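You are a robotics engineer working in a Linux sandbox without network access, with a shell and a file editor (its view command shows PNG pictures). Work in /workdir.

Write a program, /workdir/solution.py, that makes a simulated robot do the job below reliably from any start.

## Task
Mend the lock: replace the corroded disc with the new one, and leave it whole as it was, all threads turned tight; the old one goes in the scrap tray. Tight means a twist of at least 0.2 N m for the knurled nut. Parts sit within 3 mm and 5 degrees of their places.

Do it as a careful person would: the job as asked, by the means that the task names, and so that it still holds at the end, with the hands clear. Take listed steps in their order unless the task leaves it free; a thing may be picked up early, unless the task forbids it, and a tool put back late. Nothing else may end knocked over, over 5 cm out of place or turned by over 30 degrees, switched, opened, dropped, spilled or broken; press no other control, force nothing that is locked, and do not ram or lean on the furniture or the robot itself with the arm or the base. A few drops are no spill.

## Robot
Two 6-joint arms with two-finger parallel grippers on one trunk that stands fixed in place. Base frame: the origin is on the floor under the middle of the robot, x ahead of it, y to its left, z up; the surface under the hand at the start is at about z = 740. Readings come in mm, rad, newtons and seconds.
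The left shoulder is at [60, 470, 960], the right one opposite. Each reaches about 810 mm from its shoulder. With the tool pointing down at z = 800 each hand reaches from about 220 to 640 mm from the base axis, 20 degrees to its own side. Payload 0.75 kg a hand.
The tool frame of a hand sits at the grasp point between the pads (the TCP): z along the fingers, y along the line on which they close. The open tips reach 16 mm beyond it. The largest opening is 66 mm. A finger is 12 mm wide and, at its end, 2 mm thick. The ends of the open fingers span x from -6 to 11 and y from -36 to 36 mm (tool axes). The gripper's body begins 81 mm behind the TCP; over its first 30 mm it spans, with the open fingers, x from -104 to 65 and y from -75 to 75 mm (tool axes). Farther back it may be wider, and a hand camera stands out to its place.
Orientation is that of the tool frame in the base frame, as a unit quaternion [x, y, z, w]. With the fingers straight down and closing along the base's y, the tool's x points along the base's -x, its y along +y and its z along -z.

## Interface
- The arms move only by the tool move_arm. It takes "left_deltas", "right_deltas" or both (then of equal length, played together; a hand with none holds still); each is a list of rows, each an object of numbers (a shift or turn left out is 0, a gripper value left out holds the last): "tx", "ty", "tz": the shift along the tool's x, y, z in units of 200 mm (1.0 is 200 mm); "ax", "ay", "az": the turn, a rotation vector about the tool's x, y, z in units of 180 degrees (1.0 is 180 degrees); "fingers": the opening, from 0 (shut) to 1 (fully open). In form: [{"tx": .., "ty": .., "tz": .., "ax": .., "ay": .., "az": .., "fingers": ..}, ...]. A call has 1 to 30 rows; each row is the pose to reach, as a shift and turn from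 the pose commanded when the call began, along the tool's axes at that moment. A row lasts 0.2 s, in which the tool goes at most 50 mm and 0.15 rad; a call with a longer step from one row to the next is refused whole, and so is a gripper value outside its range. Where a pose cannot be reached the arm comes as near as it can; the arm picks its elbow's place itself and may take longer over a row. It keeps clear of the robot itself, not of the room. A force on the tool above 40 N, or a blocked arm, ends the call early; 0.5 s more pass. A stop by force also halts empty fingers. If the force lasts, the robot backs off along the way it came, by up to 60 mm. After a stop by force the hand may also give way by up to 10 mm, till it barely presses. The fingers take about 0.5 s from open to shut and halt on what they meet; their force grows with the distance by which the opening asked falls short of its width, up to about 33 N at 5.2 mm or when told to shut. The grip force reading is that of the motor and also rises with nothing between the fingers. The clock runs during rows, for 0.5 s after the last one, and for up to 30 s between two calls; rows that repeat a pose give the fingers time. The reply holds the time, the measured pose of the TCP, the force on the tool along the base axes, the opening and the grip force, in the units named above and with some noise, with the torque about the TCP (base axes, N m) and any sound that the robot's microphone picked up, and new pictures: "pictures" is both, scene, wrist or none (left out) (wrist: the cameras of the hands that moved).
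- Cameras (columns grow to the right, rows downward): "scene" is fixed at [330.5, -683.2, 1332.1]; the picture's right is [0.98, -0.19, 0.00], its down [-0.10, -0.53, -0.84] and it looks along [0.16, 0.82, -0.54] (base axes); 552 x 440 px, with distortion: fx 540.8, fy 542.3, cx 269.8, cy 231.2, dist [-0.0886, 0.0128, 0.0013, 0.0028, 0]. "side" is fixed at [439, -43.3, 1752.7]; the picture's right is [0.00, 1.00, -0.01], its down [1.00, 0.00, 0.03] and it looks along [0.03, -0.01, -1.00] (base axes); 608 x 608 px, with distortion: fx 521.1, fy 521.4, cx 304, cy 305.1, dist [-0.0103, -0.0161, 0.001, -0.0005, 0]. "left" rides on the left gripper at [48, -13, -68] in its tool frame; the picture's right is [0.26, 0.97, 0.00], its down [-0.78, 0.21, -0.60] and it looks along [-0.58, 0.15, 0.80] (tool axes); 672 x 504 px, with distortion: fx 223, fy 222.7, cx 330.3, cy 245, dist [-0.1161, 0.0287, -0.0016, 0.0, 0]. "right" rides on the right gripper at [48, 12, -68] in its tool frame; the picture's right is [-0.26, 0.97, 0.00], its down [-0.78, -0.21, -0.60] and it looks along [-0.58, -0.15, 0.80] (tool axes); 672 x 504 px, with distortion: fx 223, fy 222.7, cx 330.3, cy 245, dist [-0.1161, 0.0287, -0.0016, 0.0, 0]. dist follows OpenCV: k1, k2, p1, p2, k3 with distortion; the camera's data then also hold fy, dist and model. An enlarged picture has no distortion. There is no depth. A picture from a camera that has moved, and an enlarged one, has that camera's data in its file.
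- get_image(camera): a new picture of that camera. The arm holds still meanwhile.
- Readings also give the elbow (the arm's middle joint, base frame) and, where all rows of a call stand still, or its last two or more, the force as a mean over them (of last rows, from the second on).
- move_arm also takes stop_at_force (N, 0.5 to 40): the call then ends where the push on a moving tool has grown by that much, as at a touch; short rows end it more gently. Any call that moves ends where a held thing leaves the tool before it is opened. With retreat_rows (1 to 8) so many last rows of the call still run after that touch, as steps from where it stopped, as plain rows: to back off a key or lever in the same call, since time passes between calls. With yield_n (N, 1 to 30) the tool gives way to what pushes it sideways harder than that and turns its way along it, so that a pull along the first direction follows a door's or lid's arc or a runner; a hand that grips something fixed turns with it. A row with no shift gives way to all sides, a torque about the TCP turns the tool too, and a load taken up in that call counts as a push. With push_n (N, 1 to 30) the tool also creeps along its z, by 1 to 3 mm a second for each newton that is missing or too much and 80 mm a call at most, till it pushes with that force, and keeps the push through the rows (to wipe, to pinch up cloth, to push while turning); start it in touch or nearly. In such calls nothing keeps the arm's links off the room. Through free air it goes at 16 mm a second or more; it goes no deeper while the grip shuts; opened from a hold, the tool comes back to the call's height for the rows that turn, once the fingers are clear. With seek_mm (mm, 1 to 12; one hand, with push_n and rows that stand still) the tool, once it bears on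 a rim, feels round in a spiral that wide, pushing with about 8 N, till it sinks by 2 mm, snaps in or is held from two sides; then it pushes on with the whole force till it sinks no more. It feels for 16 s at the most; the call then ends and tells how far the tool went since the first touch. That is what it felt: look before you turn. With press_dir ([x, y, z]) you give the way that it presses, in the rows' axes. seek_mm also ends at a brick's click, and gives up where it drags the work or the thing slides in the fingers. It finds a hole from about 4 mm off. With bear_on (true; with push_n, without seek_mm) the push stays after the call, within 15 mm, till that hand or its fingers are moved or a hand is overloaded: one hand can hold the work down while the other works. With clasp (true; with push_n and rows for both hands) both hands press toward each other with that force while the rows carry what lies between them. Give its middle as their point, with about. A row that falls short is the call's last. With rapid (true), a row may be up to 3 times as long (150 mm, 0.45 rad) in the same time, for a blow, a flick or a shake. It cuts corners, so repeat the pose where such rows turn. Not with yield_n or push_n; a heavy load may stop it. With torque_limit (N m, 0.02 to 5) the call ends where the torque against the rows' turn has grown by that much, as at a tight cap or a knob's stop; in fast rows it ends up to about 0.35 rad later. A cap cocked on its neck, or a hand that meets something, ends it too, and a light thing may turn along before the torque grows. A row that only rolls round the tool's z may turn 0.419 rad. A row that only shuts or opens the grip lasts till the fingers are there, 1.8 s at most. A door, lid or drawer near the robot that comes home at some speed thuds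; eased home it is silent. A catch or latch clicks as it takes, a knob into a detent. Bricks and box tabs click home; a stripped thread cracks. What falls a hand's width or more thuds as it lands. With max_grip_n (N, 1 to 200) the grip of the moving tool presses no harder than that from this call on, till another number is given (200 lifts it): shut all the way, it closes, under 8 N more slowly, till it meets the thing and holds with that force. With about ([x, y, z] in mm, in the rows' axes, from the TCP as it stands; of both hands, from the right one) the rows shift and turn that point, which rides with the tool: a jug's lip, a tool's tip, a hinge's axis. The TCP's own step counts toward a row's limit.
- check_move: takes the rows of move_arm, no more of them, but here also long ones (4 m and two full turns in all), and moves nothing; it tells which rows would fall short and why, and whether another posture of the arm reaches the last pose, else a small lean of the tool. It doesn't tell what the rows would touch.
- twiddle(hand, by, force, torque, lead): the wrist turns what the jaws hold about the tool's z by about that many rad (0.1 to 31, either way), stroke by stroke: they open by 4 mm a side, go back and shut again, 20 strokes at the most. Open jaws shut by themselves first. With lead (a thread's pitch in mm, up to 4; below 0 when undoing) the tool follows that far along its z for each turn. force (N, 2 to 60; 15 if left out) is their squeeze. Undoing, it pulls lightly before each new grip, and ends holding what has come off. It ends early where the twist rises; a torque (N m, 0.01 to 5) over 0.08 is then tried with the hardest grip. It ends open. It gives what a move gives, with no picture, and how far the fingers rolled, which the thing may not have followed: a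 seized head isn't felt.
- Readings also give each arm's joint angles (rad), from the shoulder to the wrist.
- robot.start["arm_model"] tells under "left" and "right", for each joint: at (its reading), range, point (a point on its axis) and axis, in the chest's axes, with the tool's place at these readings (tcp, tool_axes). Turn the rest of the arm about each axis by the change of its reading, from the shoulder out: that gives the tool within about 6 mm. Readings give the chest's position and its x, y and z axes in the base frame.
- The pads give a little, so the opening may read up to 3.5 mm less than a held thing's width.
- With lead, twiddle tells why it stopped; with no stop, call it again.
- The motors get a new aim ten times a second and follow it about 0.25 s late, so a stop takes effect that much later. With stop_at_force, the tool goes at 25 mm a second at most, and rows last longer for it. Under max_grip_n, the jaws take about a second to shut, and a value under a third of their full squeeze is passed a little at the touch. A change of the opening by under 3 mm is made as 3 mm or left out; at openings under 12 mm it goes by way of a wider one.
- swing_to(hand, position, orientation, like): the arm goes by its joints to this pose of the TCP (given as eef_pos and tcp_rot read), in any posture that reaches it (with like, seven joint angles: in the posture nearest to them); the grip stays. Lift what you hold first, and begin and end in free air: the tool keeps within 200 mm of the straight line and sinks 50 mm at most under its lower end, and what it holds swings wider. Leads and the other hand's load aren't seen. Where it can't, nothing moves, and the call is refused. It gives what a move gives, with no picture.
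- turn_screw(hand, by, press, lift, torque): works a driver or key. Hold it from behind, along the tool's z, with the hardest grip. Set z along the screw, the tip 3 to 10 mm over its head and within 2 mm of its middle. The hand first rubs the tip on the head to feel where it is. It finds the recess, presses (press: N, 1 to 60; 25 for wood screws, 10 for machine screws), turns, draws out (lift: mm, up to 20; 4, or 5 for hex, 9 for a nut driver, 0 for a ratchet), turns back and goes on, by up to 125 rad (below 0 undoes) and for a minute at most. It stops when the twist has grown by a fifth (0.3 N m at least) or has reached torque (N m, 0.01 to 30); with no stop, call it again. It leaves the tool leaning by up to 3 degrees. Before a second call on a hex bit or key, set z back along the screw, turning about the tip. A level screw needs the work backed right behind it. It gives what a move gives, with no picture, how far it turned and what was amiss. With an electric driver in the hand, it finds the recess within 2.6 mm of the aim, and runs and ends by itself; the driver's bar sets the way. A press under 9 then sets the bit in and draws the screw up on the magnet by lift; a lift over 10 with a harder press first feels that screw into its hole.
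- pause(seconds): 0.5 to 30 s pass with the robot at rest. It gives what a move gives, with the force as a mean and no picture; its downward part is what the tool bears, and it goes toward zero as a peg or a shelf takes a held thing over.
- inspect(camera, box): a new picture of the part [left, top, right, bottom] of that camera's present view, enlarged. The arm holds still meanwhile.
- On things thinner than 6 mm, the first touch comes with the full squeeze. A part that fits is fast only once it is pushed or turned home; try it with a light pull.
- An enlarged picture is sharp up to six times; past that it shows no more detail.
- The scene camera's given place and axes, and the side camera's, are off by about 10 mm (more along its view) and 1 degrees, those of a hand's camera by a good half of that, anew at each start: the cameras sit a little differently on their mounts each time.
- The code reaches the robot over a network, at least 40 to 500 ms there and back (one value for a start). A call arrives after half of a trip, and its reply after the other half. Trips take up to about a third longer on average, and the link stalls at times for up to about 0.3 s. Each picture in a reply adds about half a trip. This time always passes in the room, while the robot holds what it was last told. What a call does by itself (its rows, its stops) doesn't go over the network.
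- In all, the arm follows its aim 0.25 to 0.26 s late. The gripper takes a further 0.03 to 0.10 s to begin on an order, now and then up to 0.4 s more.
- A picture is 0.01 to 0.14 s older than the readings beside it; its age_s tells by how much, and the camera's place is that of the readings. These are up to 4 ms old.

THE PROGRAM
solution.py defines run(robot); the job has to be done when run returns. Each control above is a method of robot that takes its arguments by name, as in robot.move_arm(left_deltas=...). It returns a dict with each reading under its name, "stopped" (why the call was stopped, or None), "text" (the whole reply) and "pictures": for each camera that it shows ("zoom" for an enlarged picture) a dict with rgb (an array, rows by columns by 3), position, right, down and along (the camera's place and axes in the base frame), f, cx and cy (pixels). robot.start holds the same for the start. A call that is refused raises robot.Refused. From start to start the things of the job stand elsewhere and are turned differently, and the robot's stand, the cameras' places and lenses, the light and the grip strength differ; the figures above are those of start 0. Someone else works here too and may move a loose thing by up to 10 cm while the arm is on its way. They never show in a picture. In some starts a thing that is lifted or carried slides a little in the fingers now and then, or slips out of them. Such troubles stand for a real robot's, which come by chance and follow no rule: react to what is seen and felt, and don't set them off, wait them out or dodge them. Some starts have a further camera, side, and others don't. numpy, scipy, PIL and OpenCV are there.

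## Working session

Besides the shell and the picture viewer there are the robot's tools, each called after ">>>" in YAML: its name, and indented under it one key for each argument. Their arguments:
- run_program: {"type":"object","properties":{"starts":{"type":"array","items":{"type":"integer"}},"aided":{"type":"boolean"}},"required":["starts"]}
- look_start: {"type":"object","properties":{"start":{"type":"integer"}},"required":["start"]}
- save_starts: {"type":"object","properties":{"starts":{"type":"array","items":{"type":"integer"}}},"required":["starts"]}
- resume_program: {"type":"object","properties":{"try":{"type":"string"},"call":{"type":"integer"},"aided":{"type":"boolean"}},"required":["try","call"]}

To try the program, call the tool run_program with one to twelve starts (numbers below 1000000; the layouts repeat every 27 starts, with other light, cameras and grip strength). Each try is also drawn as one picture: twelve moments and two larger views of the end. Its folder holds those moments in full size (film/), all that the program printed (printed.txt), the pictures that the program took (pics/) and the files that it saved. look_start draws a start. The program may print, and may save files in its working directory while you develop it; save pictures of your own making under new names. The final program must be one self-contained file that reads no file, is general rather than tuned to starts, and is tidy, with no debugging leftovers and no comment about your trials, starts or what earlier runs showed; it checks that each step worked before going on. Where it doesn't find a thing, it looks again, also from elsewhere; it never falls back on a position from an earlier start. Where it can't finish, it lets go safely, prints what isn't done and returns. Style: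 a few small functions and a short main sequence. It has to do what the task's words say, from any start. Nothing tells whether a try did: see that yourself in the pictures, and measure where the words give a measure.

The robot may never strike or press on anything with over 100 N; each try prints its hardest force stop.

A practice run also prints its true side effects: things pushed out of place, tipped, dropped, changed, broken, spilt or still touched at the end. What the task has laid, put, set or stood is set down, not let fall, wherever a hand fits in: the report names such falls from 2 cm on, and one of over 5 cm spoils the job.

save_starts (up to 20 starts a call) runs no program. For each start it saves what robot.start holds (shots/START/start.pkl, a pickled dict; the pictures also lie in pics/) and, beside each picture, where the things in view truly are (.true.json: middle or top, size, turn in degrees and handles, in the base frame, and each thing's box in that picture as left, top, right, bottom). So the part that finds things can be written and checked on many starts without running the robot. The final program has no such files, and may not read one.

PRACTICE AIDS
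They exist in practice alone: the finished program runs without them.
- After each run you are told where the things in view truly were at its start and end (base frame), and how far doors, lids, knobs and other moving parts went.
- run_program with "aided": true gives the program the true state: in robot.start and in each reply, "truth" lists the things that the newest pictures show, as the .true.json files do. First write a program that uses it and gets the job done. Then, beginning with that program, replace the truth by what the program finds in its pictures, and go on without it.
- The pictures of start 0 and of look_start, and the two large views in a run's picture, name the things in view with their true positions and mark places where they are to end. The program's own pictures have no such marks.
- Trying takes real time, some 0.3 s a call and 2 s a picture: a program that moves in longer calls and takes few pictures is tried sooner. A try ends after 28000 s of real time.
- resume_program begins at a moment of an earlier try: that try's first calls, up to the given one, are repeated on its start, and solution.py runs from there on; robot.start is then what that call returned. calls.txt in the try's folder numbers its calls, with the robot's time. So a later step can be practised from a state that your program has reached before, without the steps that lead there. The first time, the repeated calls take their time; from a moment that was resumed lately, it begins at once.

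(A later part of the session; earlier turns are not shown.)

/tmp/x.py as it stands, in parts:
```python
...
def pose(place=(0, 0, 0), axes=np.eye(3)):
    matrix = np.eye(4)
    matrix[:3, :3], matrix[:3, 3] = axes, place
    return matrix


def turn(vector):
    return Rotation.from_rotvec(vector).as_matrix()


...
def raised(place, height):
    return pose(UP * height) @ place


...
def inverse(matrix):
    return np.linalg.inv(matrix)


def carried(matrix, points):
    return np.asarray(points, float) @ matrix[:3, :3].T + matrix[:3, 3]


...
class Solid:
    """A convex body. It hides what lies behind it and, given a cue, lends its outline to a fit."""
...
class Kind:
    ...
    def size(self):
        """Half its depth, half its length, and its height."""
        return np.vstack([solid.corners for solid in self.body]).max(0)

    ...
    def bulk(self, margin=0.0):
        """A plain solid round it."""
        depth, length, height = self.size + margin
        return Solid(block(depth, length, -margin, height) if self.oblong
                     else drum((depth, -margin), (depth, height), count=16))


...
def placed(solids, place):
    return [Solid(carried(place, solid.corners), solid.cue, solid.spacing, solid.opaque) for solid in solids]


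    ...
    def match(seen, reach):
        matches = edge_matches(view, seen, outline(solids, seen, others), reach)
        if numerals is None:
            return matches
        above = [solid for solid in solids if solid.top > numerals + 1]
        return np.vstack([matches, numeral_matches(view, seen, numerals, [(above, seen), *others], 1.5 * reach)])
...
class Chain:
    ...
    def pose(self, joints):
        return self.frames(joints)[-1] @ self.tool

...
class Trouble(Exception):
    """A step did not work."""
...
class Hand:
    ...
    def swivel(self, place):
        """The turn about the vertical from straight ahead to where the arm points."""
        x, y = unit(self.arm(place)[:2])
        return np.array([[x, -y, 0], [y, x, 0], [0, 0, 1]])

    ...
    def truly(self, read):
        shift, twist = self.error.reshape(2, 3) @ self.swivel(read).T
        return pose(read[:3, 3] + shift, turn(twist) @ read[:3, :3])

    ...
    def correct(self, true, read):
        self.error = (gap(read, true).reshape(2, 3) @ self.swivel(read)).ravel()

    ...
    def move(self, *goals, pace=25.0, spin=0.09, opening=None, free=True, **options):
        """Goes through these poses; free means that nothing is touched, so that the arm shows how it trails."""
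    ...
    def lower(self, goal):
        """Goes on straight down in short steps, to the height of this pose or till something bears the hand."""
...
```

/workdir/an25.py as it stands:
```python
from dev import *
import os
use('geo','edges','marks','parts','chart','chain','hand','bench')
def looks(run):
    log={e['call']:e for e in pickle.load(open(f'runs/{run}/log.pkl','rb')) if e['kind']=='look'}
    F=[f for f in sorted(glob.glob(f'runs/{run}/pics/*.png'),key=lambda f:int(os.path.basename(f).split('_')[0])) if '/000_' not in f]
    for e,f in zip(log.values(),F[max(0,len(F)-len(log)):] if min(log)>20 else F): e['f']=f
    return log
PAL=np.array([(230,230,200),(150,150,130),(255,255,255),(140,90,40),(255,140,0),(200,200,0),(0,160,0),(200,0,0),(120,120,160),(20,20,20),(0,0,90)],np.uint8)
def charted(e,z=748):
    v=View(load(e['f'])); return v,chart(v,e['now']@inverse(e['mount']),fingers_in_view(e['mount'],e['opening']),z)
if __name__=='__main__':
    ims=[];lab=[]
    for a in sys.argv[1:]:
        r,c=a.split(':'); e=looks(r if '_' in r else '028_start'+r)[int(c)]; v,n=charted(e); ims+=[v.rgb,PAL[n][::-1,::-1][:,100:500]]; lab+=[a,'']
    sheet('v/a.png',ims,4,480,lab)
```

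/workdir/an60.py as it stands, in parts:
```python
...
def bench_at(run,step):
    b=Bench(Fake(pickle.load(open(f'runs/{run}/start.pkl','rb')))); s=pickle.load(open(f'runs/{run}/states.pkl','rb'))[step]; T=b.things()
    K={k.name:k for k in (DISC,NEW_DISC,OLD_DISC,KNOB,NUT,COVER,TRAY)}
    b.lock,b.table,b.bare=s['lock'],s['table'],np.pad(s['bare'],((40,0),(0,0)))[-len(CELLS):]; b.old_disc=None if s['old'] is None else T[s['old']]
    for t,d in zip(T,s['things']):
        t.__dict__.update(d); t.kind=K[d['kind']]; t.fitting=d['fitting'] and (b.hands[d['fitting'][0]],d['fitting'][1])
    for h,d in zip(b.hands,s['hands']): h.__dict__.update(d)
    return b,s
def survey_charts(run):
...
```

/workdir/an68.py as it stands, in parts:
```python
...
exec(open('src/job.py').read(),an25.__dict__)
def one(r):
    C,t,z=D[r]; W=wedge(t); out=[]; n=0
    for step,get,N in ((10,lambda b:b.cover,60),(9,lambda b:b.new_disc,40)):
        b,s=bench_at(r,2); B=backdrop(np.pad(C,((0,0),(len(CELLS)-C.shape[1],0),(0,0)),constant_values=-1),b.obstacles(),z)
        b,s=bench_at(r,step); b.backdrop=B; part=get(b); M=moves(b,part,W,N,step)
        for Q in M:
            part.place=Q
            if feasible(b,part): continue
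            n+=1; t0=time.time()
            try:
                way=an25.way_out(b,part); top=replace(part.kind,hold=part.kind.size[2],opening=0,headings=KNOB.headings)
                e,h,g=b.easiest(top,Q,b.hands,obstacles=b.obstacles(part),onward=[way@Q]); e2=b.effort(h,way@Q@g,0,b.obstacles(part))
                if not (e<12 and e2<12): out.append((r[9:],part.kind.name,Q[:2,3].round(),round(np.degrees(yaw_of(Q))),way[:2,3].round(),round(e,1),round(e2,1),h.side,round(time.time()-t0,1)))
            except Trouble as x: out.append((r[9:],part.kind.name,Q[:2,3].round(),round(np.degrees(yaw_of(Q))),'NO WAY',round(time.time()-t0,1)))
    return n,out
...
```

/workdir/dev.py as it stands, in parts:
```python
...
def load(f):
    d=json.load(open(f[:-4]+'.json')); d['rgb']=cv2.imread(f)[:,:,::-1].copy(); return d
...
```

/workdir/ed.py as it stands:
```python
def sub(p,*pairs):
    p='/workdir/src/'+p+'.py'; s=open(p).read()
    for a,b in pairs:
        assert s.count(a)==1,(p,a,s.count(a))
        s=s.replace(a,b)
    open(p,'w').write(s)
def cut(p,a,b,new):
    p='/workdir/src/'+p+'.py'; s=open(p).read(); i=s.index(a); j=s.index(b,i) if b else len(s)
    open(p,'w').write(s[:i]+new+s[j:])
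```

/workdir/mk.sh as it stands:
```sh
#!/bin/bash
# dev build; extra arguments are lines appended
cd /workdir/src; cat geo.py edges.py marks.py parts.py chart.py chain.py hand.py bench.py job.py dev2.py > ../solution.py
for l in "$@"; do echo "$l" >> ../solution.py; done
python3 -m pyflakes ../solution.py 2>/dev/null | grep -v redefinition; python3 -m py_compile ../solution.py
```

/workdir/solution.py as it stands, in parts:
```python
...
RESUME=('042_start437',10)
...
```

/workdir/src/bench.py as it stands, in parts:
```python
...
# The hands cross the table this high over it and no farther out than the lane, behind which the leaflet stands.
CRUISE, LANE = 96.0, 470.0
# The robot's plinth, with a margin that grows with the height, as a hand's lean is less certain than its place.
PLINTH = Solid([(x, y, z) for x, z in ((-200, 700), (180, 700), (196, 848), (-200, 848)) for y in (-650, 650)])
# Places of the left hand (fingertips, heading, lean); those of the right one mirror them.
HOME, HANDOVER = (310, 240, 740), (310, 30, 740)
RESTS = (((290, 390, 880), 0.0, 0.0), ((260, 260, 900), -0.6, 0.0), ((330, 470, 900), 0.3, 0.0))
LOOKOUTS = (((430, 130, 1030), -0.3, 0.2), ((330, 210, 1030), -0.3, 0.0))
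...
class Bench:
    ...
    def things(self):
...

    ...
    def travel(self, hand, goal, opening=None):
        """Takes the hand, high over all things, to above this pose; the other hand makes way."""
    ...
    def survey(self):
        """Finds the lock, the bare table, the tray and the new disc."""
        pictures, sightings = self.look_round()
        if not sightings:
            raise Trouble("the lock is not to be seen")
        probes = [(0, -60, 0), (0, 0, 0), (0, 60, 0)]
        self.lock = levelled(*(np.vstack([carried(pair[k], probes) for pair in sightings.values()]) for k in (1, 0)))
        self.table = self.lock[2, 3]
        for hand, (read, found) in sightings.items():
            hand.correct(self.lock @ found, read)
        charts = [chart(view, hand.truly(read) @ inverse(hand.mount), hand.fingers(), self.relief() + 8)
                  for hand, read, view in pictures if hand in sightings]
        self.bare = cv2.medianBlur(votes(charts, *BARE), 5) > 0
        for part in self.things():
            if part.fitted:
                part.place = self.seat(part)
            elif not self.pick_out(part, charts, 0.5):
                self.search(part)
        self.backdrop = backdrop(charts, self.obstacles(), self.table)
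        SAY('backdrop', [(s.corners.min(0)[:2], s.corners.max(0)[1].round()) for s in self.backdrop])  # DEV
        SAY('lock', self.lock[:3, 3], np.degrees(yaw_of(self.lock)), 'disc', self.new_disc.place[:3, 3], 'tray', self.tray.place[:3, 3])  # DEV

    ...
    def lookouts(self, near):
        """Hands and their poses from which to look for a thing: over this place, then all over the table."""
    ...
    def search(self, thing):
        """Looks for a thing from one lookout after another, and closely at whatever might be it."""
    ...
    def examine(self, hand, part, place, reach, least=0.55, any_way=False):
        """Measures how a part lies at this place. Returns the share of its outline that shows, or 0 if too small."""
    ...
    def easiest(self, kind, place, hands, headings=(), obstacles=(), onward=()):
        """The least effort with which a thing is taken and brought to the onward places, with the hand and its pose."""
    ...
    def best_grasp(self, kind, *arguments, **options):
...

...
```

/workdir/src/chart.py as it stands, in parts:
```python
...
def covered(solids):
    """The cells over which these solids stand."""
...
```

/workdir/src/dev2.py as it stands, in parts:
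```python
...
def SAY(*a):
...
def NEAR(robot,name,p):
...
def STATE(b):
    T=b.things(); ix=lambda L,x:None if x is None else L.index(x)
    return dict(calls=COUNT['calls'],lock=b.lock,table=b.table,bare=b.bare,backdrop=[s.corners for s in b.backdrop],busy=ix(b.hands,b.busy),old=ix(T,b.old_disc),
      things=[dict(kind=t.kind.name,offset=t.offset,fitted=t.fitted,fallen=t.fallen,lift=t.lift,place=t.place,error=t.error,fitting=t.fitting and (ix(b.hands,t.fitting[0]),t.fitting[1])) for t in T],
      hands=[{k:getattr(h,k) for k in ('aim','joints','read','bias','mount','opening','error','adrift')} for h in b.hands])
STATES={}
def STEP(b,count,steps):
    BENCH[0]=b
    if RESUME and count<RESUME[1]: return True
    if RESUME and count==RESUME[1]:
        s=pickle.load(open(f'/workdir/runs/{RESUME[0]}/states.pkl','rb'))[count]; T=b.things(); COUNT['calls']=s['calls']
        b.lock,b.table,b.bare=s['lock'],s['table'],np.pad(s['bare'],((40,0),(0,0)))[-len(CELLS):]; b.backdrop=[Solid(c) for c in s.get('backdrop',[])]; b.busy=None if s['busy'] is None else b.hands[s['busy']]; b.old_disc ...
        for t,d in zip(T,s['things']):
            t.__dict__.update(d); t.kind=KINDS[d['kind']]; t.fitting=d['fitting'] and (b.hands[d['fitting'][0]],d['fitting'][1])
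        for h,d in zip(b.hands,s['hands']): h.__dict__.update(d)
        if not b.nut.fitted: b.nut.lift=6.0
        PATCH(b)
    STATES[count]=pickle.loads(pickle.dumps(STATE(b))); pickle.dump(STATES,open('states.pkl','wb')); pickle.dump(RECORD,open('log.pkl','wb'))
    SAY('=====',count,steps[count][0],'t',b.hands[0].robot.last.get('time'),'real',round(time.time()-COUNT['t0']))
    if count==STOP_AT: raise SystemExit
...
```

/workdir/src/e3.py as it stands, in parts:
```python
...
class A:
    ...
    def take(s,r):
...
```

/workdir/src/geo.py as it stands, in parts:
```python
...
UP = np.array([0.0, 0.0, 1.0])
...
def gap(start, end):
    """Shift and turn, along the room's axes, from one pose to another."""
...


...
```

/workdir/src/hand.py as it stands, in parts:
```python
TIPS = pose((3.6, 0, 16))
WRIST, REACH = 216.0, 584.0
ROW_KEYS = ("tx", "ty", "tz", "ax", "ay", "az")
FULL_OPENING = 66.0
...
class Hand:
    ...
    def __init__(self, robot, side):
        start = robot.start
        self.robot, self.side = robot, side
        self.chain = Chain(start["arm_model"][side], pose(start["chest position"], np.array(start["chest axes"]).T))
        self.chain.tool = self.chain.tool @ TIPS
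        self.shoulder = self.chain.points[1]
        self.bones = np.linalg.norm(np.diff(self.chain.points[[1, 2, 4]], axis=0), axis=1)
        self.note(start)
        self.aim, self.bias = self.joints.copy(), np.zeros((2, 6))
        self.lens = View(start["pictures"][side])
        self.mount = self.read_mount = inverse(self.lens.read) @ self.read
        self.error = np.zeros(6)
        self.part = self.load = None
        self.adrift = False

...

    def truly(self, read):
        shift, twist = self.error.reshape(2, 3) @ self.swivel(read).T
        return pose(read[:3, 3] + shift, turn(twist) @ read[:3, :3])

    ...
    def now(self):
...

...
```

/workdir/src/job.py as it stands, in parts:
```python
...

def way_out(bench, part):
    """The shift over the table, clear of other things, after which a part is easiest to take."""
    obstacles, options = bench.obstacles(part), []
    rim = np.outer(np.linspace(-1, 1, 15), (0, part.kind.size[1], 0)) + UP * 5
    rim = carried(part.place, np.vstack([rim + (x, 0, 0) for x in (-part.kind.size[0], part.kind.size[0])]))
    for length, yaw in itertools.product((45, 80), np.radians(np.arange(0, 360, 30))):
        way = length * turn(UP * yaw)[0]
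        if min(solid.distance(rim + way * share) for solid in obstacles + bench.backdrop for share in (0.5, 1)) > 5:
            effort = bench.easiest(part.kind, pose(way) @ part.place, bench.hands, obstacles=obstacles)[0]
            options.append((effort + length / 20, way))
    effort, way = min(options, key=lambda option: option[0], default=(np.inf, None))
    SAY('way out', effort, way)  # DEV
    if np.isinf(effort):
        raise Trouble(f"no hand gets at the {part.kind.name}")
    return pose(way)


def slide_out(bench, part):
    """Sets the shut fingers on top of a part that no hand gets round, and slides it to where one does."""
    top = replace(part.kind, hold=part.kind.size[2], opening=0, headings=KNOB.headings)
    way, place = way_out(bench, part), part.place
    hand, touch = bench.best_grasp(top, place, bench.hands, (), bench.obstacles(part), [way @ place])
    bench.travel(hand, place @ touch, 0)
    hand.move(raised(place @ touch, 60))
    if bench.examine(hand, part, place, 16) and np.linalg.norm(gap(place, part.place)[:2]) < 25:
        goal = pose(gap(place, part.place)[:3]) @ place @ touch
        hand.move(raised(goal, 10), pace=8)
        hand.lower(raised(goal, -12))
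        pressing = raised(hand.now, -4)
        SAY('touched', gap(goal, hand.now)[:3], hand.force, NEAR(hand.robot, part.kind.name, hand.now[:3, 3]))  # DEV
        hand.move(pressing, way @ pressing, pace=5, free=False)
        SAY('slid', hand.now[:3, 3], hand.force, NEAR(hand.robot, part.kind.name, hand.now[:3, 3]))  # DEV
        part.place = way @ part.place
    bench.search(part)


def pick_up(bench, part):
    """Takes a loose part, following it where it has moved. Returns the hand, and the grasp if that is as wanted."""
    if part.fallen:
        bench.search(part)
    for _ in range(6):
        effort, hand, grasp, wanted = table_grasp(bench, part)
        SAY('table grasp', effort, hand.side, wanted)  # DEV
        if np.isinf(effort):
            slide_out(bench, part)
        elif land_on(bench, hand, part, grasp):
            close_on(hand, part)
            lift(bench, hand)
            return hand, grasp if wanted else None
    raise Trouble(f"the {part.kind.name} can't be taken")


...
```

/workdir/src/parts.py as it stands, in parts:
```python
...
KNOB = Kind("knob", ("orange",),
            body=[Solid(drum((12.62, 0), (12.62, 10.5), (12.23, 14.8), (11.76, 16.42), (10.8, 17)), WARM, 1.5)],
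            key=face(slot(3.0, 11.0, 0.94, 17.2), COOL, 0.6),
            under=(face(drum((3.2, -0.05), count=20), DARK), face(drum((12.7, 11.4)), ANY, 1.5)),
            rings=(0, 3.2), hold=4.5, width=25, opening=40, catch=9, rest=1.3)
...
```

>>> resume_program:
  try: "042_start437"
  call: 347
  aided: true

```text
start 437: the program ran to its end; ended at 756 s after 72 calls; force stops 0; side effects: none; picture: runs/047_start437/film.png
truly, at the start (base frame, mm): disc middle [553.0, 17.0, 746.0], turned -146.0 degrees; lock cover middle [467.0, 22.0, 781.0], turned -90.0 degrees; knurled nut middle [467.0, -52.0, 797.0], turned -90.0 degrees; lock knob middle [467.0, 95.0, 799.0], turned -90.0 degrees; lock knob middle [467.0, 49.0, 799.0], turned -90.0 degrees; lock knob middle [467.0, 3.0, 799.0], turned -90.0 degrees; scrap top [411.0, 283.0, 744.0], turned -126.0 degrees; scrap tray middle [411.0, 283.0, 751.0], turned -126.0 degrees; leaflet middle [745.0, 18.0, 873.0], turned -107.0 degrees
truly, at the end (base frame, mm): disc middle [467.0, 95.0, 779.0], turned -90.0 degrees; disc middle [467.0, 48.0, 779.0], turned -90.0 degrees; disc middle [467.0, 3.0, 779.0], turned -90.0 degrees; lock cover middle [467.0, 22.0, 781.0], turned -90.0 degrees; knurled nut middle [320.0, -233.0, 747.0], turned 5.0 degrees; lock knob middle [332.0, 182.0, 748.0], turned -92.0 degrees; lock knob middle [320.0, 109.0, 748.0], turned -91.0 degrees; lock knob middle [511.0, 230.0, 748.0], turned -51.0 degrees; corroded disc middle [415.0, 280.0, 750.0], turned -97.0 degrees; scrap top [411.0, 283.0, 744.0], turned -126.0 degrees; leaflet middle [745.0, 18.0, 873.0], turned -107.0 degrees; scrap tray middle [411.0, 283.0, 751.0], turned -126.0 degrees
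```

```bash
cd /workdir; cut -c1-230 runs/047_start437/dev.txt
```

```text
[347] grasp cover right 0.1 60.0 0.1
[354]   examine cover up 0.76 [ 1.1 -2.2 -0.8] [ 3.9 -3.6 -1.3] at [315.9 -38.  737.9] 18.8 T[322. -37. 749.] z740.0 y-71.0 t0
[359] touched [-0.1 -0.1  2. ] [-2.1 -3.4  8.7] T[322. -37. 749.] z740.0 y-71.0 t0
[360] slid [238.  -36.6 757.6] [3.1 5.7 0.3] T[251. -33. 749.] z740.0 y-71.0 t0
[364] candidate cover 0.77 [230. -34.] was [235.3 -38.6]
[365]   examine cover up 1.0 [ 0.9 -0.3  2.8] [ 0.6  2.3 -0.7] at [230.9 -34.3 741.4] 21.3 T[250. -33. 749.] z740.0 y-71.0 t0
[365] ===== 10 put on the cover t None real 32
[365] table grasp inf left False
[365] way out 4.119834759051842 [80.  0.  0.]
[365] grasp cover left 5.3 -149.0 0.4
[372]   examine cover up 0.73 [16.  -3.5 -0.2] [ 0.2 -0.8 -1.1] at [247.3 -37.9 741.2] 20.3 T[250. -33. 749.] z740.0 y-71.0 t0
[378] touched [ 2.4 -3.1  2.5] [-2.   3.4  6.4] T[250. -33. 749.] z740.0 y-71.0 t0
[379] slid [328.6 -42.7 762.1] [-6.6  6.   4.4] T[327. -36. 749.] z740.0 y-70.0 t0
[386] candidate cover 0.96 [308. -34.] was [327.2 -37.9]
[387]   examine cover up 0.9 [ 1.2  0.1 -0.2] [ 2.8 -2.5  0.4] at [309.2 -33.9 738.5] 22.4 T[327. -36. 749.] z740.0 y-70.0 t0
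[387] table grasp 0.005900072284653762 left True
[393]   examine cover up 1.0 [13.4 -1.6 -0.5] [ 0.4 -0.9 -0.9] at [322.3 -35.9 737.9] 21.4 T[327. -36. 749.] z740.0 y-70.0 t0
[395]   examine cover up 1.0 [ 0.7  0.1 -0.2] [ 0.5 -1.2  0.2] at [322.8 -35.9 737.7] 21.7 T[327. -36. 749.] z740.0 y-70.0 t0
[397] landed [ 1.6 -0.5  0. ]
[398]   examine cover up 0.98 [ 0.5  0.2 -0. ] [ 0.5 -1.3  0.2] at [323.1 -35.7 737.7] 21.9 T[327. -36. 749.] z740.0 y-70.0 t0
[402]   load cover 0.94 1.0 [ 0.4 -0.4  0.4] [ 0.4 -1.3  0. ] w 53.3
[407]   load cover 0.95 1.0 [-0.  0.  0.] [ 0. -0.  0.] w 53.3
[407] off seat [ 0.8  2.2 24.3] [ 0.4  0.1 -0.1] [-1.   0.4  0.7] T[468.  25. 805.] z795.0 y-90.0 t1
[408] hover [-0.2  0.1 -2.2] [-0.3  1.   2. ] T[468.  23. 794.] z784.0 y-90.0 t0
[414]   load cover 0.94 1.0 [-0.   0.1  0.1] [-0.1  0.1  0. ] w 53.3
[414] off seat [ 0.5 -0.1  0.4] [ 0.   0.1 -0.3] [1.3 0.7 7.1] T[467.  22. 781.] z772.0 y-90.0 t0
[418]   sight l 0 0.87 [-0.2  0.3 -0.5] [-0.1  0.   0.4]
[419]   examine cover up 0.81 [-0.1 -0.2 -0.2] [-0.1  0.   0.2] at [461.9  19.3 770.5] 0.2 T[467.  22. 781.] z772.0 y-90.0 t0
[419] CHECK cover True [-0.  -0.2 -0.2] -0.1 True
[419] ===== 11 screw the nut tight t None real 129
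[419] END real 129
```

```bash
cd /workdir; cat > /tmp/e.py <<'E'
from ed import *
cut('job','def way_out','def pick_up','''def way_out(bench, part):
    """The shift over the table, clear of other things, after which a part is easiest to take."""
    obstacles, options = bench.obstacles(part), [(np.inf, None)]
    taken = covered(obstacles + bench.backdrop) & ~covered(placed([part.kind.bulk(10)], part.place))
    corners = carried(part.place, part.kind.bulk(5).corners)
    for length, yaw in itertools.product((50, 80), np.radians(np.arange(0, 360, 30))):
        way = pose(length * turn(UP * yaw)[0])
        if not taken[covered([Solid(np.vstack([corners, carried(way, corners)]))])].any():
            effort = bench.easiest(part.kind, way @ part.place, bench.hands, obstacles=obstacles)[0]
            options.append((effort + length / 20, way))
    effort, way = min(options, key=lambda option: option[0])
    SAY('way out', effort, way is not None and way[:2, 3])  # DEV
    if way is None:
        raise Trouble(f"no hand gets at the {part.kind.name}")
    return way


def off_plinth(place):
    return pose((max(0, NEAREST - place[0, 3]), 0, 0)) @ place


def slide_out(bench, part):
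    """Sets the shut fingers on top of a part that no hand gets round, and slides it to where one does."""
    top = replace(part.kind, hold=part.kind.size[2], opening=0, headings=KNOB.headings)
    way, place = way_out(bench, part), off_plinth(part.place)
    hand, touch = bench.best_grasp(top, place, bench.hands, (), bench.obstacles(part), [way @ place])
    bench.travel(hand, place @ touch, 0)
    hand.move(raised(place @ touch, 60))
    if bench.examine(hand, part, place, 22) and np.linalg.norm(gap(place, part.place)[:2]) < 35:
        goal = off_plinth(pose(gap(place, part.place)[:3]) @ place @ touch)
        hand.move(raised(goal, 10), pace=8)
        hand.lower(raised(goal, -12))
        pressing = raised(hand.now, -4)
        SAY('touched', gap(goal, hand.now)[:3], hand.force, NEAR(hand.robot, part.kind.name, hand.now[:3, 3]))  # DEV
        hand.move(pressing, way @ pressing, pace=5, free=False)
        SAY('slid', hand.now[:3, 3], hand.force, NEAR(hand.robot, part.kind.name, hand.now[:3, 3]))  # DEV
        part.place = way @ part.place
    bench.search(part)


''')
sub('bench',("CRUISE, LANE = 96.0, 470.0\n","CRUISE, LANE = 96.0, 470.0\n"),
("for y in (-650, 650)])\n","for y in (-650, 650)])\n# The shut fingers come no nearer to the robot than this.\nNEAREST = 208.0\n"))
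E
PYTHONPATH=. python3 /tmp/e.py; sed -i 's/e,h,g=b.easiest(top,Q,/Q=an25.off_plinth(Q); e,h,g=b.easiest(top,Q,/; s/part.place=Q$/part.place=Q=pose((BIAS,0,0))@Q/' an68.py; sed -i 's/^def one(r):/BIAS=float(sys.argv[1])\ndef one(r):/' an68.py; python3 an68.py 0; python3 an68.py -20
cat > /tmp/patch.py <<'E'
def PATCH(b):
    global way_out
    keep=way_out
    for s in SHOVES:
        way_out=lambda b,p:pose(s); slide_out(b,PART(b))
    way_out=keep
E
./mk.sh "RESUME=('042_start437',10)" "STOP_AT=11" "SHOVES=[(-115,0,0)]" "PART=lambda b:b.cover" "$(cat /tmp/patch.py)"
```

```text
223
382 new disc [ 208. -158.] -24 [80.  0.] 12.8 3.7 right 0.6
256 new disc [ 208. -160.] -24 [80.  0.] 12.8 3.7 right 0.6
421 new disc [612.  12.] 26 [-40. -69.] inf inf left 0.3
396 cover [264.  45.] 2 NO WAY 0.1
427 cover [385.  66.] 1 NO WAY 0.0
464
351 new disc [208. 220.] -6 [80.  0.] 16.8 4.4 left 0.6
351 new disc [208. 197.] -16 [80.  0.] 16.5 4.3 left 0.5
406 new disc [ 171. -131.] 7 NO WAY 0.5
406 new disc [174. -97.] 4 NO WAY 0.5
406 new disc [178. -92.] 20 NO WAY 0.4
406 new disc [ 208. -150.] -8 [80.  0.] 13.1 3.5 right 0.6
406 new disc [ 174. -119.] -15 NO WAY 0.5
381 cover [221. 336.] 167 [80.  0.] 19.0 0.1 left 0.2
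382 new disc [ 177. -158.] -24 NO WAY 0.3
382 new disc [ 208. -171.] -13 [50.  0.] 12.8 3.6 right 0.5
382 new disc [ 208. -171.] -10 [80.  0.] 15.0 3.5 right 0.6
382 new disc [ 208. -180.] 6 [80.  0.] 16.0 3.7 right 0.6
382 new disc [ 208. -165.] 7 [80.  0.] 12.7 3.8 right 0.6
382 new disc [ 208. -131.] 4 [80.  0.] 13.1 3.4 right 0.5
382 new disc [ 208. -164.] 1 [80.  0.] 13.8 3.5 right 0.6
382 new disc [ 208. -159.] 12 [80.  0.] 13.2 3.5 right 0.6
382 new disc [ 208. -126.] 20 [80.  0.] 12.0 3.7 right 0.7
382 new disc [ 208. -184.] -8 [80.  0.] 13.5 3.8 right 0.5
382 new disc [ 208. -153.] -15 [50.  0.] 13.3 3.5 right 0.5
382 new disc [178. -96.] -6 NO WAY 0.4
410 cover [220.  -2.] -5 NO WAY 0.1
410 new disc [517. -38.] -7 [ 25. -43.] 22.2 2.0 right 0.3
410 new disc [515. -79.] -11 [ 43. -25.] 19.1 inf right 0.2
410 new disc [515. 102.] -1 [43. 25.] 13.3 inf left 0.4
359 new disc [512.  61.] 16 [43. 25.] 24.2 inf left 0.3
359 new disc [519.  19.] -11 [40. 69.] 14.6 5.3 left 0.3
414 cover [217. 297.] -2 [80.  0.] inf inf left 0.2
414 cover [220. 272.] 5 [50.  0.] 17.1 3.8 left 0.2
414 cover [208. 371.] 7 [80.  0.] inf inf left 0.2
414 cover [208. 360.] -12 [80.  0.] inf inf left 0.2
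414 cover [213. 304.] -7 [80.  0.] inf inf left 0.2
414 new disc [177.  -3.] -25 NO WAY 0.4
414 new disc [178. -77.] -10 NO WAY 0.4
414 new disc [174. -86.] 6 NO WAY 0.5
414 new disc [168. -37.] 4 NO WAY 0.6
414 new disc [178. -70.] 1 NO WAY 0.4
414 new disc [175. -65.] 12 NO WAY 0.5
414 new disc [172. -32.] 20 NO WAY 0.6
414 new disc [175. -90.] -8 NO WAY 0.4
388 new disc [208. 126.] -6 [80.  0.] 12.4 3.5 left 0.7
417 new disc [529.   4.] -1 [ 40. -69.] 13.0 1.1 right 0.3
256 new disc [ 175. -160.] -24 NO WAY 0.3
256 new disc [ 208. -173.] -13 [50.  0.] 12.8 3.6 right 0.5
256 new disc [ 208. -173.] -10 [80.  0.] 15.3 3.5 right 0.5
256 new disc [ 208. -182.] 6 [80.  0.] 18.2 3.4 right 0.5
256 new disc [ 208. -167.] 7 [80.  0.] 12.7 3.8 right 0.5
256 new disc [ 208. -133.] 4 [80.  0.] 13.8 3.4 right 0.4
256 new disc [ 208. -166.] 1 [80.  0.] 14.1 3.5 right 0.5
256 new disc [ 208. -161.] 12 [80.  0.] 14.0 3.5 right 0.5
256 new disc [ 208. -128.] 20 [80.  0.] 12.4 3.7 right 0.5
256 new disc [ 208. -186.] -8 [80.  0.] 14.2 3.7 right 0.5
256 new disc [ 208. -155.] -15 [50.  0.] 13.8 3.4 right 0.5
256 new disc [176. -98.] -6 NO WAY 0.3
392 cover [217. 248.] 158 [69. 40.] inf 0.1 left 0.3
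392 cover [220. 224.] 165 [69. 40.] 15.0 3.7 left 0.3
392 cover [209. 323.] 167 [80.  0.] inf 0.1 left 0.2
421 new disc [527. -30.] -7 [ 40. -69.] 14.8 25.3 right 0.3
421 new disc [518. -29.] 16 [ 43. -25.] inf inf left 0.3
421 new disc [592.  12.] 26 [-0. 80.] 13.5 8.2 left 0.3
427 new disc [169. 118.] -1 NO WAY 0.5
427 new disc [178. 130.] -5 NO WAY 0.3
427 new disc [173.  37.] -4 NO WAY 0.6
427 new disc [208. 141.] 13 [80.  0.] 12.2 4.2 left 0.7
```

>>> resume_program:
  try: "042_start437"
  call: 347
  aided: true

```text
start 437: the program ran to its end; ended at 797 s after 90 calls; force stops 0; side effects: none; picture: runs/048_start437/film.png
truly, at the start (base frame, mm): disc middle [553.0, 17.0, 746.0], turned -146.0 degrees; lock cover middle [467.0, 22.0, 781.0], turned -90.0 degrees; knurled nut middle [467.0, -52.0, 797.0], turned -90.0 degrees; lock knob middle [467.0, 95.0, 799.0], turned -90.0 degrees; lock knob middle [467.0, 49.0, 799.0], turned -90.0 degrees; lock knob middle [467.0, 3.0, 799.0], turned -90.0 degrees; scrap top [411.0, 283.0, 744.0], turned -126.0 degrees; scrap tray middle [411.0, 283.0, 751.0], turned -126.0 degrees; leaflet middle [745.0, 18.0, 873.0], turned -107.0 degrees
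truly, at the end (base frame, mm): disc middle [467.0, 95.0, 779.0], turned -90.0 degrees; disc middle [467.0, 48.0, 779.0], turned -90.0 degrees; disc middle [467.0, 3.0, 779.0], turned -90.0 degrees; lock cover middle [467.0, 23.0, 781.0], turned -90.0 degrees; knurled nut middle [320.0, -233.0, 747.0], turned 5.0 degrees; lock knob middle [332.0, 182.0, 748.0], turned -92.0 degrees; lock knob middle [320.0, 109.0, 748.0], turned -91.0 degrees; lock knob middle [511.0, 230.0, 748.0], turned -51.0 degrees; corroded disc middle [415.0, 280.0, 750.0], turned -97.0 degrees; scrap top [411.0, 283.0, 744.0], turned -126.0 degrees; leaflet middle [745.0, 18.0, 873.0], turned -107.0 degrees; scrap tray middle [411.0, 283.0, 751.0], turned -126.0 degrees
```

```bash
cd /workdir; cut -c1-230 runs/048_start437/dev.txt
```

```text
[347] grasp cover right 0.1 60.0 0.1
[354]   examine cover up 0.77 [ 1.1 -2.1 -1. ] [ 3.9 -3.5 -1.3] at [315.9 -37.9 737.7] 18.8 T[322. -37. 749.] z740.0 y-71.0 t0
[359] touched [0.9 1.8 2.3] [-0.1  0.4  7.3] T[322. -36. 749.] z740.0 y-71.0 t0
[361] slid [208.9 -34.5 757.5] [ 6.7  8.5 -1.6] T[227. -32. 749.] z740.0 y-75.0 t0
[365] candidate cover 0.63 [208. -32.] was [200.3 -38.5]
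[366]   examine cover up 0.91 [-1.1 -1.9  3.9] [0.8 2.4 3.5] at [206.9 -33.9 742.6] 17.5 T[227. -32. 749.] z740.0 y-75.0 t0
[366] ===== 10 put on the cover t None real 37
[366] table grasp inf left False
[366] way out 5.969648565630166 [80.  0.]
[366] grasp cover right 9.5 158.0 0.6
[370]   examine cover up 0.95 [15.5 11.5  7.6] [ 3.7  0.8 -3.2] at [223.5 -22.5 750.2] 14.3 T[227. -32. 749.] z740.0 y-75.0 t0
[375] touched [1.3 0.6 1.6] [-3.1 -5.6  6.8] T[227. -31. 749.] z740.0 y-75.0 t0
[376] slid [302.8 -21.2 769.9] [-6.7 -5.5  5.9] T[303. -27. 749.] z740.0 y-76.0 t0
[380] candidate cover 0.95 [282. -24.] was [303.6 -23.1]
[381]   examine cover up 0.83 [ 2.  -2.1  0.5] [ 1.8 -1.2 -2.2] at [284.  -26.1 739.1] 15.7 T[303. -27. 749.] z740.0 y-76.0 t0
[381] table grasp 2.7024338486569555 right False
[385]   examine cover up 1.0 [15.5 -0.4  4.4] [ 1.  -0.1 -2.7] at [299.3 -26.8 743.5] 13.0 T[303. -27. 749.] z740.0 y-76.0 t0
[387]   examine cover up 1.0 [ 1.1 -0.4 -0.3] [ 1.  -0.2 -0.2] at [300.4 -27.4 743.2] 12.8 T[303. -27. 749.] z740.0 y-76.0 t0
[389]   examine cover up 1.0 [ 0.1  0.2 -0.1] [ 0.9 -0.1  0. ] at [300.5 -27.4 743.1] 12.8 T[303. -27. 749.] z740.0 y-76.0 t0
[391] landed [ 1.7  1.  -0.2]
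[392]   examine cover up 0.98 [ 0.5 -0.3 -0.2] [ 1.  -0.3 -0.2] at [300.9 -27.9 743. ] 12.6 T[303. -27. 749.] z740.0 y-76.0 t0
[396]   load cover 0.93 1.0 [ 0.2 -1.1 -0.4] [ 0.9 -0.5 -0. ] w 53.3
[396] park cover 5.1 (array([328. , -36. , 738.6]), np.float64(-20.0))
[402] set down cover [1.1 0.3 1.3] [-1.6 -0.1  9.1]
[405] table grasp 0.839671409496667 left True
[412]   examine cover up 1.0 [-3.7  2.3  1.7] [ 0.6 -1.2  2.1] at [325.5 -33.4 740.4] -17.4 T[329. -31. 749.] z740.0 y-108.0 t0
[414]   examine cover up 1.0 [ 0.8  0.1 -0.5] [ 0.6 -1.3  0.4] at [326.1 -33.4 739.9] -17.0 T[329. -31. 749.] z740.0 y-108.0 t0
[415] landed [-1.6  1.4 -1.5]
[416]   examine cover up 0.97 [ 0.  -0.  -0.3] [ 0.7 -1.3  0.2] at [325.9 -33.5 739.6] -16.8 T[329. -31. 749.] z740.0 y-108.0 t0
[420]   load cover 0.94 1.0 [ 0.1 -0.7  0.5] [ 0.6 -1.4  0.2] w 53.3
[425]   load cover 0.95 1.0 [-0.1  0.   0. ] [-0.  -0.  -0.1] w 53.3
[425] off seat [ 1.2  1.1 27.2] [ 0.1 -0.1 -0.1] [ 1.2 -0.8  0.8] T[468.  24. 808.] z798.0 y-90.0 t0
[426] hover [ 0.   0.8 -0.9] [ 1.1 -0.7  0.8] T[468.  24. 795.] z785.0 y-90.0 t0
[432]   load cover 0.95 1.0 [ 0. -0. -0.] [-0.1 -0.   0. ] w 53.3
[432] off seat [0.1 0.4 0.5] [-0.  -0.  -0.3] [-2.1  2.5  5.1] T[467.  23. 781.] z772.0 y-90.0 t0
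[436]   sight l 0 0.94 [ 0.4 -0.3 -0.6] [-0.  -0.   0.4]
[437]   examine cover up 1.0 [ 0.  -0.2 -0.1] [-0.1 -0.   0.2] at [462.   19.3 770.5] 0.2 T[467.  23. 781.] z772.0 y-90.0 t0
[437] CHECK cover True [ 0.  -0.2 -0.1] -0.1 True
[437] ===== 11 screw the nut tight t None real 190
[437] END real 190
```

```bash
cd /workdir; cat > an71.py <<'E'
# error of places measured from the lookouts: with the hand's last error, and with that from the survey
from an60 import *
import re
np.set_printoptions(precision=0,suppress=True)
rows=[]
for r in [r[5:] for p in ('033','036','037','040','041','042','046','047','048') for r in sorted(glob.glob(f'runs/{p}_*'))]:
    base=r if int(r[:3])<46 else '042_start437'
    try: b,s=bench_at(base,2)
    except Exception: continue
    L={e['call']:e for e in pickle.load(open(f'runs/{r}/log.pkl','rb')) if e['kind']=='look'}
    T0=[t for t in pickle.load(open(f'runs/{base}/start.pkl','rb'))['truth'] if t['name']=='lock cover']
    if not T0: continue
    off=b.lock[:2,3]-T0[0]['centre'][:2]
    for l in open(f'runs/{r}/dev.txt'):
        m=re.match(r'\[(\d+)\]   examine (.*?) up ([\d.]+) .* at \[(.*?)\] .* T\[(.*?)\]',l)
        if not m or float(m[3])<0.75 or int(m[1]) not in L: continue
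        e=L[int(m[1])]
        if e['now'][2,3]<930: continue
        Q=np.array(m[4].split(),float); T=np.array(m[5].split(),float)[:2]+off; h=b.hands[e['side']=='right']
        if np.linalg.norm(Q[:2]-T)>60: continue
        Q2=carried(h.truly(e['read'])@inverse(e['now']),Q); Q3=carried(e['read']@inverse(e['now']),Q)
        rows.append([np.linalg.norm(q[:2]-T) for q in (Q,Q2,Q3)]); print(r,m[1],m[2],e['side'][0],e['now'][:3,3],T,Q[:2]-T,Q2[:2]-T,Q3[:2]-T)
print(np.mean(rows,0),np.max(rows,0))
E
python3 an71.py
```

```text
033_start248 490 nut r [ 341. -228.  980.] [ 348. -212.] [-5.  4.] [1. 8.] [-17.  20.]
033_start249 290 new disc r [303. -67. 981.] [331.  31.] [3. 2.] [3. 2.] [ 3. 13.]
033_start251 351 cover l [290.  60. 983.] [271.  98.] [-7.  0.] [-5. -3.] [-30. -18.]
033_start252 330 cover l [319. 347. 980.] [281. 399.] [-0.  1.] [-0.  4.] [-5. -8.]
033_start253 195 nut r [ 366. -178.  982.] [ 362. -189.] [ 1. -5.] [ 3. -1.] [20.  1.]
033_start256 495 new disc r [297. -67. 979.] [261. -55.] [-5. -2.] [ 0. -0.] [11.  2.]
033_start256 524 new disc l [347.  99. 979.] [388.  47.] [-4. -3.] [-1. -3.] [-17.  -1.]
033_start256 1014 knob l [412. 219. 979.] [462. 236.] [-2. -3.] [ 0. -6.] [-14.  -9.]
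033_start262 270 new disc r [ 485. -270.  978.] [ 615. -206.] [-2. -2.] [ 1. -3.] [11. -1.]
033_start262 299 new disc l [354. 102. 976.] [390.  58.] [1. 0.] [0. 2.] [-13.   3.]
036_start302 289 new disc l [404. 151. 981.] [575. 108.] [-2. -7.] [2. 0.] [ -9. -14.]
036_start309 418 nut r [ 386. -134.  980.] [470. -48.] [ 9. -3.] [-2. -3.] [-1.  1.]
036_start313 560 nut r [ 389. -130.  984.] [463. -64.] [-1. -5.] [-3. -0.] [ 3. -1.]
036_start316 364 cover l [306.  71. 978.] [276. 111.] [2. 1.] [2. 2.] [-11.   5.]
036_start329 364 nut r [ 328. -227.  980.] [ 322. -235.] [-11.   7.] [0. 8.] [-18.  18.]
036_start340 191 nut r [ 343. -209.  979.] [ 288. -217.] [-1. -2.] [-3. -2.] [ 12. -14.]
036_start340 215 nut r [ 363. -182.  980.] [ 365. -180.] [-1. -3.] [-3. -1.] [11. -9.]
037_start313 648 knob l [305. 269. 980.] [326. 340.] [-7. -1.] [ 0. -7.] [13.  6.]
037_start319 268 new disc l [300. 110. 984.] [252.  57.] [ 3. -3.] [-2. -4.] [-9. -9.]
037_start319 305 new disc l [298.  66. 982.] [252.  57.] [ 2. -3.] [-3. -4.] [-10.  -8.]
037_start319 337 new disc l [295.  63. 982.] [252.  57.] [ 2. -2.] [-3. -3.] [-10.  -8.]
037_start319 373 new disc l [296.  63. 983.] [252.  57.] [ 2. -3.] [-3. -4.] [-11.  -8.]
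037_start319 427 new disc l [295.  63. 983.] [252.  57.] [ 2. -3.] [-3. -4.] [-10.  -8.]
037_start319 465 new disc l [296.  63. 983.] [252.  57.] [ 2. -3.] [-3. -4.] [-11.  -8.]
037_start319 497 new disc l [295.  63. 983.] [252.  57.] [ 2. -3.] [-3. -4.] [-10.  -8.]
037_start352 286 new disc r [301. -97. 982.] [ 325. -132.] [-5.  2.] [-3.  1.] [-5. 18.]
037_start356 389 nut r [ 341. -216.  980.] [ 346. -201.] [-13.  10.] [1. 7.] [-19.  16.]
037_start363 268 new disc r [ 431. -185.  979.] [ 645. -134.] [-0. -4.] [ 1. -5.] [1. 1.]
037_start363 380 nut r [ 384. -181.  979.] [ 388. -173.] [-3. -1.] [-2. -1.] [-2.  3.]
037_start367 516 knob l [314. 219. 980.] [374. 194.] [-8.  9.] [-1. -7.] [-3.  2.]
037_start373 276 new disc l [297.  65. 983.] [246.  60.] [3. 0.] [2. 3.] [-7. -8.]
037_start373 294 new disc l [299.  64. 984.] [276.  57.] [2. 0.] [1. 3.] [-8. -6.]
037_start373 324 new disc l [327. 303. 983.] [326. 304.] [ 2. -2.] [-0.  1.] [ -4. -11.]
037_start374 593 knob l [352. 205. 980.] [280. 139.] [-5. -3.] [ 0. -3.] [  1. -20.]
040_start359 532 nut r [ 352. -216.  979.] [ 355. -211.] [-5.  2.] [4. 0.] [ -1. -11.]
040_start385 339 cover l [290.  60. 980.] [321.   3.] [ 0. -3.] [ 1. -1.] [  4. -11.]
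040_start385 538 knob l [352. 206. 981.] [339. 283.] [-1. -2.] [3. 2.] [ 8. -7.]
041_start406 860 cover l [287.  57. 984.] [334. -93.] [12. -3.] [ 1. -3.] [26.  0.]
041_start410 537 knob l [322. 175. 983.] [307. 268.] [-8. -6.] [-4. -3.] [-18. -17.]
041_start416 196 nut r [ 327. -217.  979.] [ 324. -218.] [ 6. -8.] [ 3. -7.] [ 11. -12.]
041_start416 333 new disc l [326.  85. 980.] [395. -24.] [ 0. -0.] [2. 4.] [-1.  4.]
041_start416 381 new disc l [327.  84. 981.] [380.  14.] [ 1. -1.] [2. 4.] [-3.  3.]
041_start416 398 new disc l [329.  86. 979.] [379.  15.] [ 1. -1.] [2. 3.] [-3.  2.]
041_start424 262 new disc r [ 482. -269.  982.] [ 704. -253.] [ 0. -4.] [ 0. -4.] [14. -0.]
042_start437 264 new disc l [ 429.  130. 1028.] [545. -73.] [-10.  -7.] [ 1. -0.] [-11. -18.]
042_start437 309 new disc l [341.  93. 981.] [361.  69.] [-6. -3.] [-1. -0.] [-13. -14.]
042_start444 342 new disc l [325.  82. 975.] [346.  59.] [9. 1.] [4. 2.] [ 9. 19.]
042_start444 371 new disc l [303.  86. 980.] [299.  85.] [ 9. -0.] [5. 2.] [ 9. 19.]
042_start449 279 new disc r [ 462. -229.  980.] [ 459. -229.] [ 5. -3.] [ 3. -3.] [ 12. -10.]
042_start449 312 new disc l [293.  62. 977.] [290.  49.] [-8. -1.] [-1. -3.] [-22. -24.]
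042_start449 405 nut r [ 365. -191.  978.] [ 363. -194.] [ 6. -2.] [ 5. -3.] [15. -7.]
046_start437 367 cover l [279.  54. 979.] [317. -39.] [-9. -1.] [-1.  2.] [-15. -10.]
047_start437 365 cover r [288. -58. 978.] [245. -35.] [-14.   1.] [-1.  4.] [-20.   5.]
047_start437 387 cover r [306. -70. 979.] [322. -38.] [-13.   5.] [1. 5.] [-19.   9.]
048_start437 366 cover r [287. -58. 978.] [222. -34.] [-15.   1.] [-1.  5.] [-21.   4.]
048_start437 381 cover r [284. -56. 978.] [298. -29.] [-14.   3.] [-0.  5.] [-20.   8.]
[ 6.  4. 15.] [16.  8. 34.]
```

```bash
cd /workdir; cat > /tmp/e.py <<'E'
from ed import *
sub('hand',
("        self.error = np.zeros(6)\n","        self.error = self.high_error = np.zeros(6)\n"),
('''    def truly(self, read):
        shift, twist = self.error.reshape(2, 3) @ self.swivel(read).T
''','''    def error_at(self, read):
        """Shift and turn from a pose as read to the true one; high up, they are those found from the lookouts."""
        high = np.clip((read[2, 3] - HIGH) / 50, 0, 1)
        return ((1 - high) * self.error + high * self.high_error).reshape(2, 3) @ self.swivel(read).T

    def truly(self, read):
        shift, twist = self.error_at(read)
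'''),
("            shift, twist = self.error.reshape(2, 3) @ self.swivel(read).T\n","            shift, twist = self.error_at(read)\n"),
("WRIST, REACH = 216.0, 584.0\n","WRIST, REACH, HIGH = 216.0, 584.0, 905.0\n"))
sub('bench',("            hand.correct(self.lock @ found, read)\n","            hand.correct(self.lock @ found, read)\n            hand.high_error = hand.error\n"),
("(196, 848), (-200, 848)","(196, 842), (-200, 842)"))
sub('dev2',("'opening','error','adrift')","'opening','error','high_error','adrift')"),
("        if not b.nut.fitted: b.nut.lift=6.0\n","        for h,d in zip(b.hands,pickle.load(open(f'/workdir/runs/{RESUME[0]}/states.pkl','rb')).get(2,s)['hands']): h.high_error=d.get('high_error',d['error'])\n        if not b.nut.fitted: b.nut.lift=6.0\n"))
cut('job','def way_out','    effort, way = min(options','''def way_out(bench, part):
    """The shift over the table that makes a part easy to take and pushes it against the fewest things."""
    obstacles, options = bench.obstacles(part), [(np.inf, None)]
    taken = covered(obstacles + bench.backdrop) & ~covered(placed([part.kind.bulk(10)], part.place))
    corners = carried(part.place, part.kind.bulk(5).corners)
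    for length, yaw in itertools.product((50, 80), np.radians(np.arange(0, 360, 30))):
        way = pose(length * turn(UP * yaw)[0])
        swept = covered([Solid(np.vstack([corners, carried(way, corners)]))])
        effort = bench.easiest(part.kind, way @ part.place, bench.hands, obstacles=obstacles)[0]
        options.append((effort + length / 20 + taken[swept].sum() / 4, way))
''')
sub('job',('''    way, place = way_out(bench, part), off_plinth(part.place)
''','''    place = part.place = off_plinth(part.place)
    way = way_out(bench, part)
'''))
E
PYTHONPATH=. python3 /tmp/e.py; sed -i 's/way=an25.way_out(b,part);/part.place=an25.off_plinth(Q); way=an25.way_out(b,part);/; s/if not (e<12 and e2<12)/if not (e<20 and e2<20)/' an68.py; sed -i "s/^    return b,s$/    for h in b.hands: h.high_error=h.error\n    return b,s/" an60.py; python3 an68.py 0; python3 an68.py -8
```

```text
221
421 new disc [612.  12.] 26 [-40. -69.] inf inf left 0.4
299
```

```bash
cd /workdir; ./mk.sh
```

```text
(no output)
```

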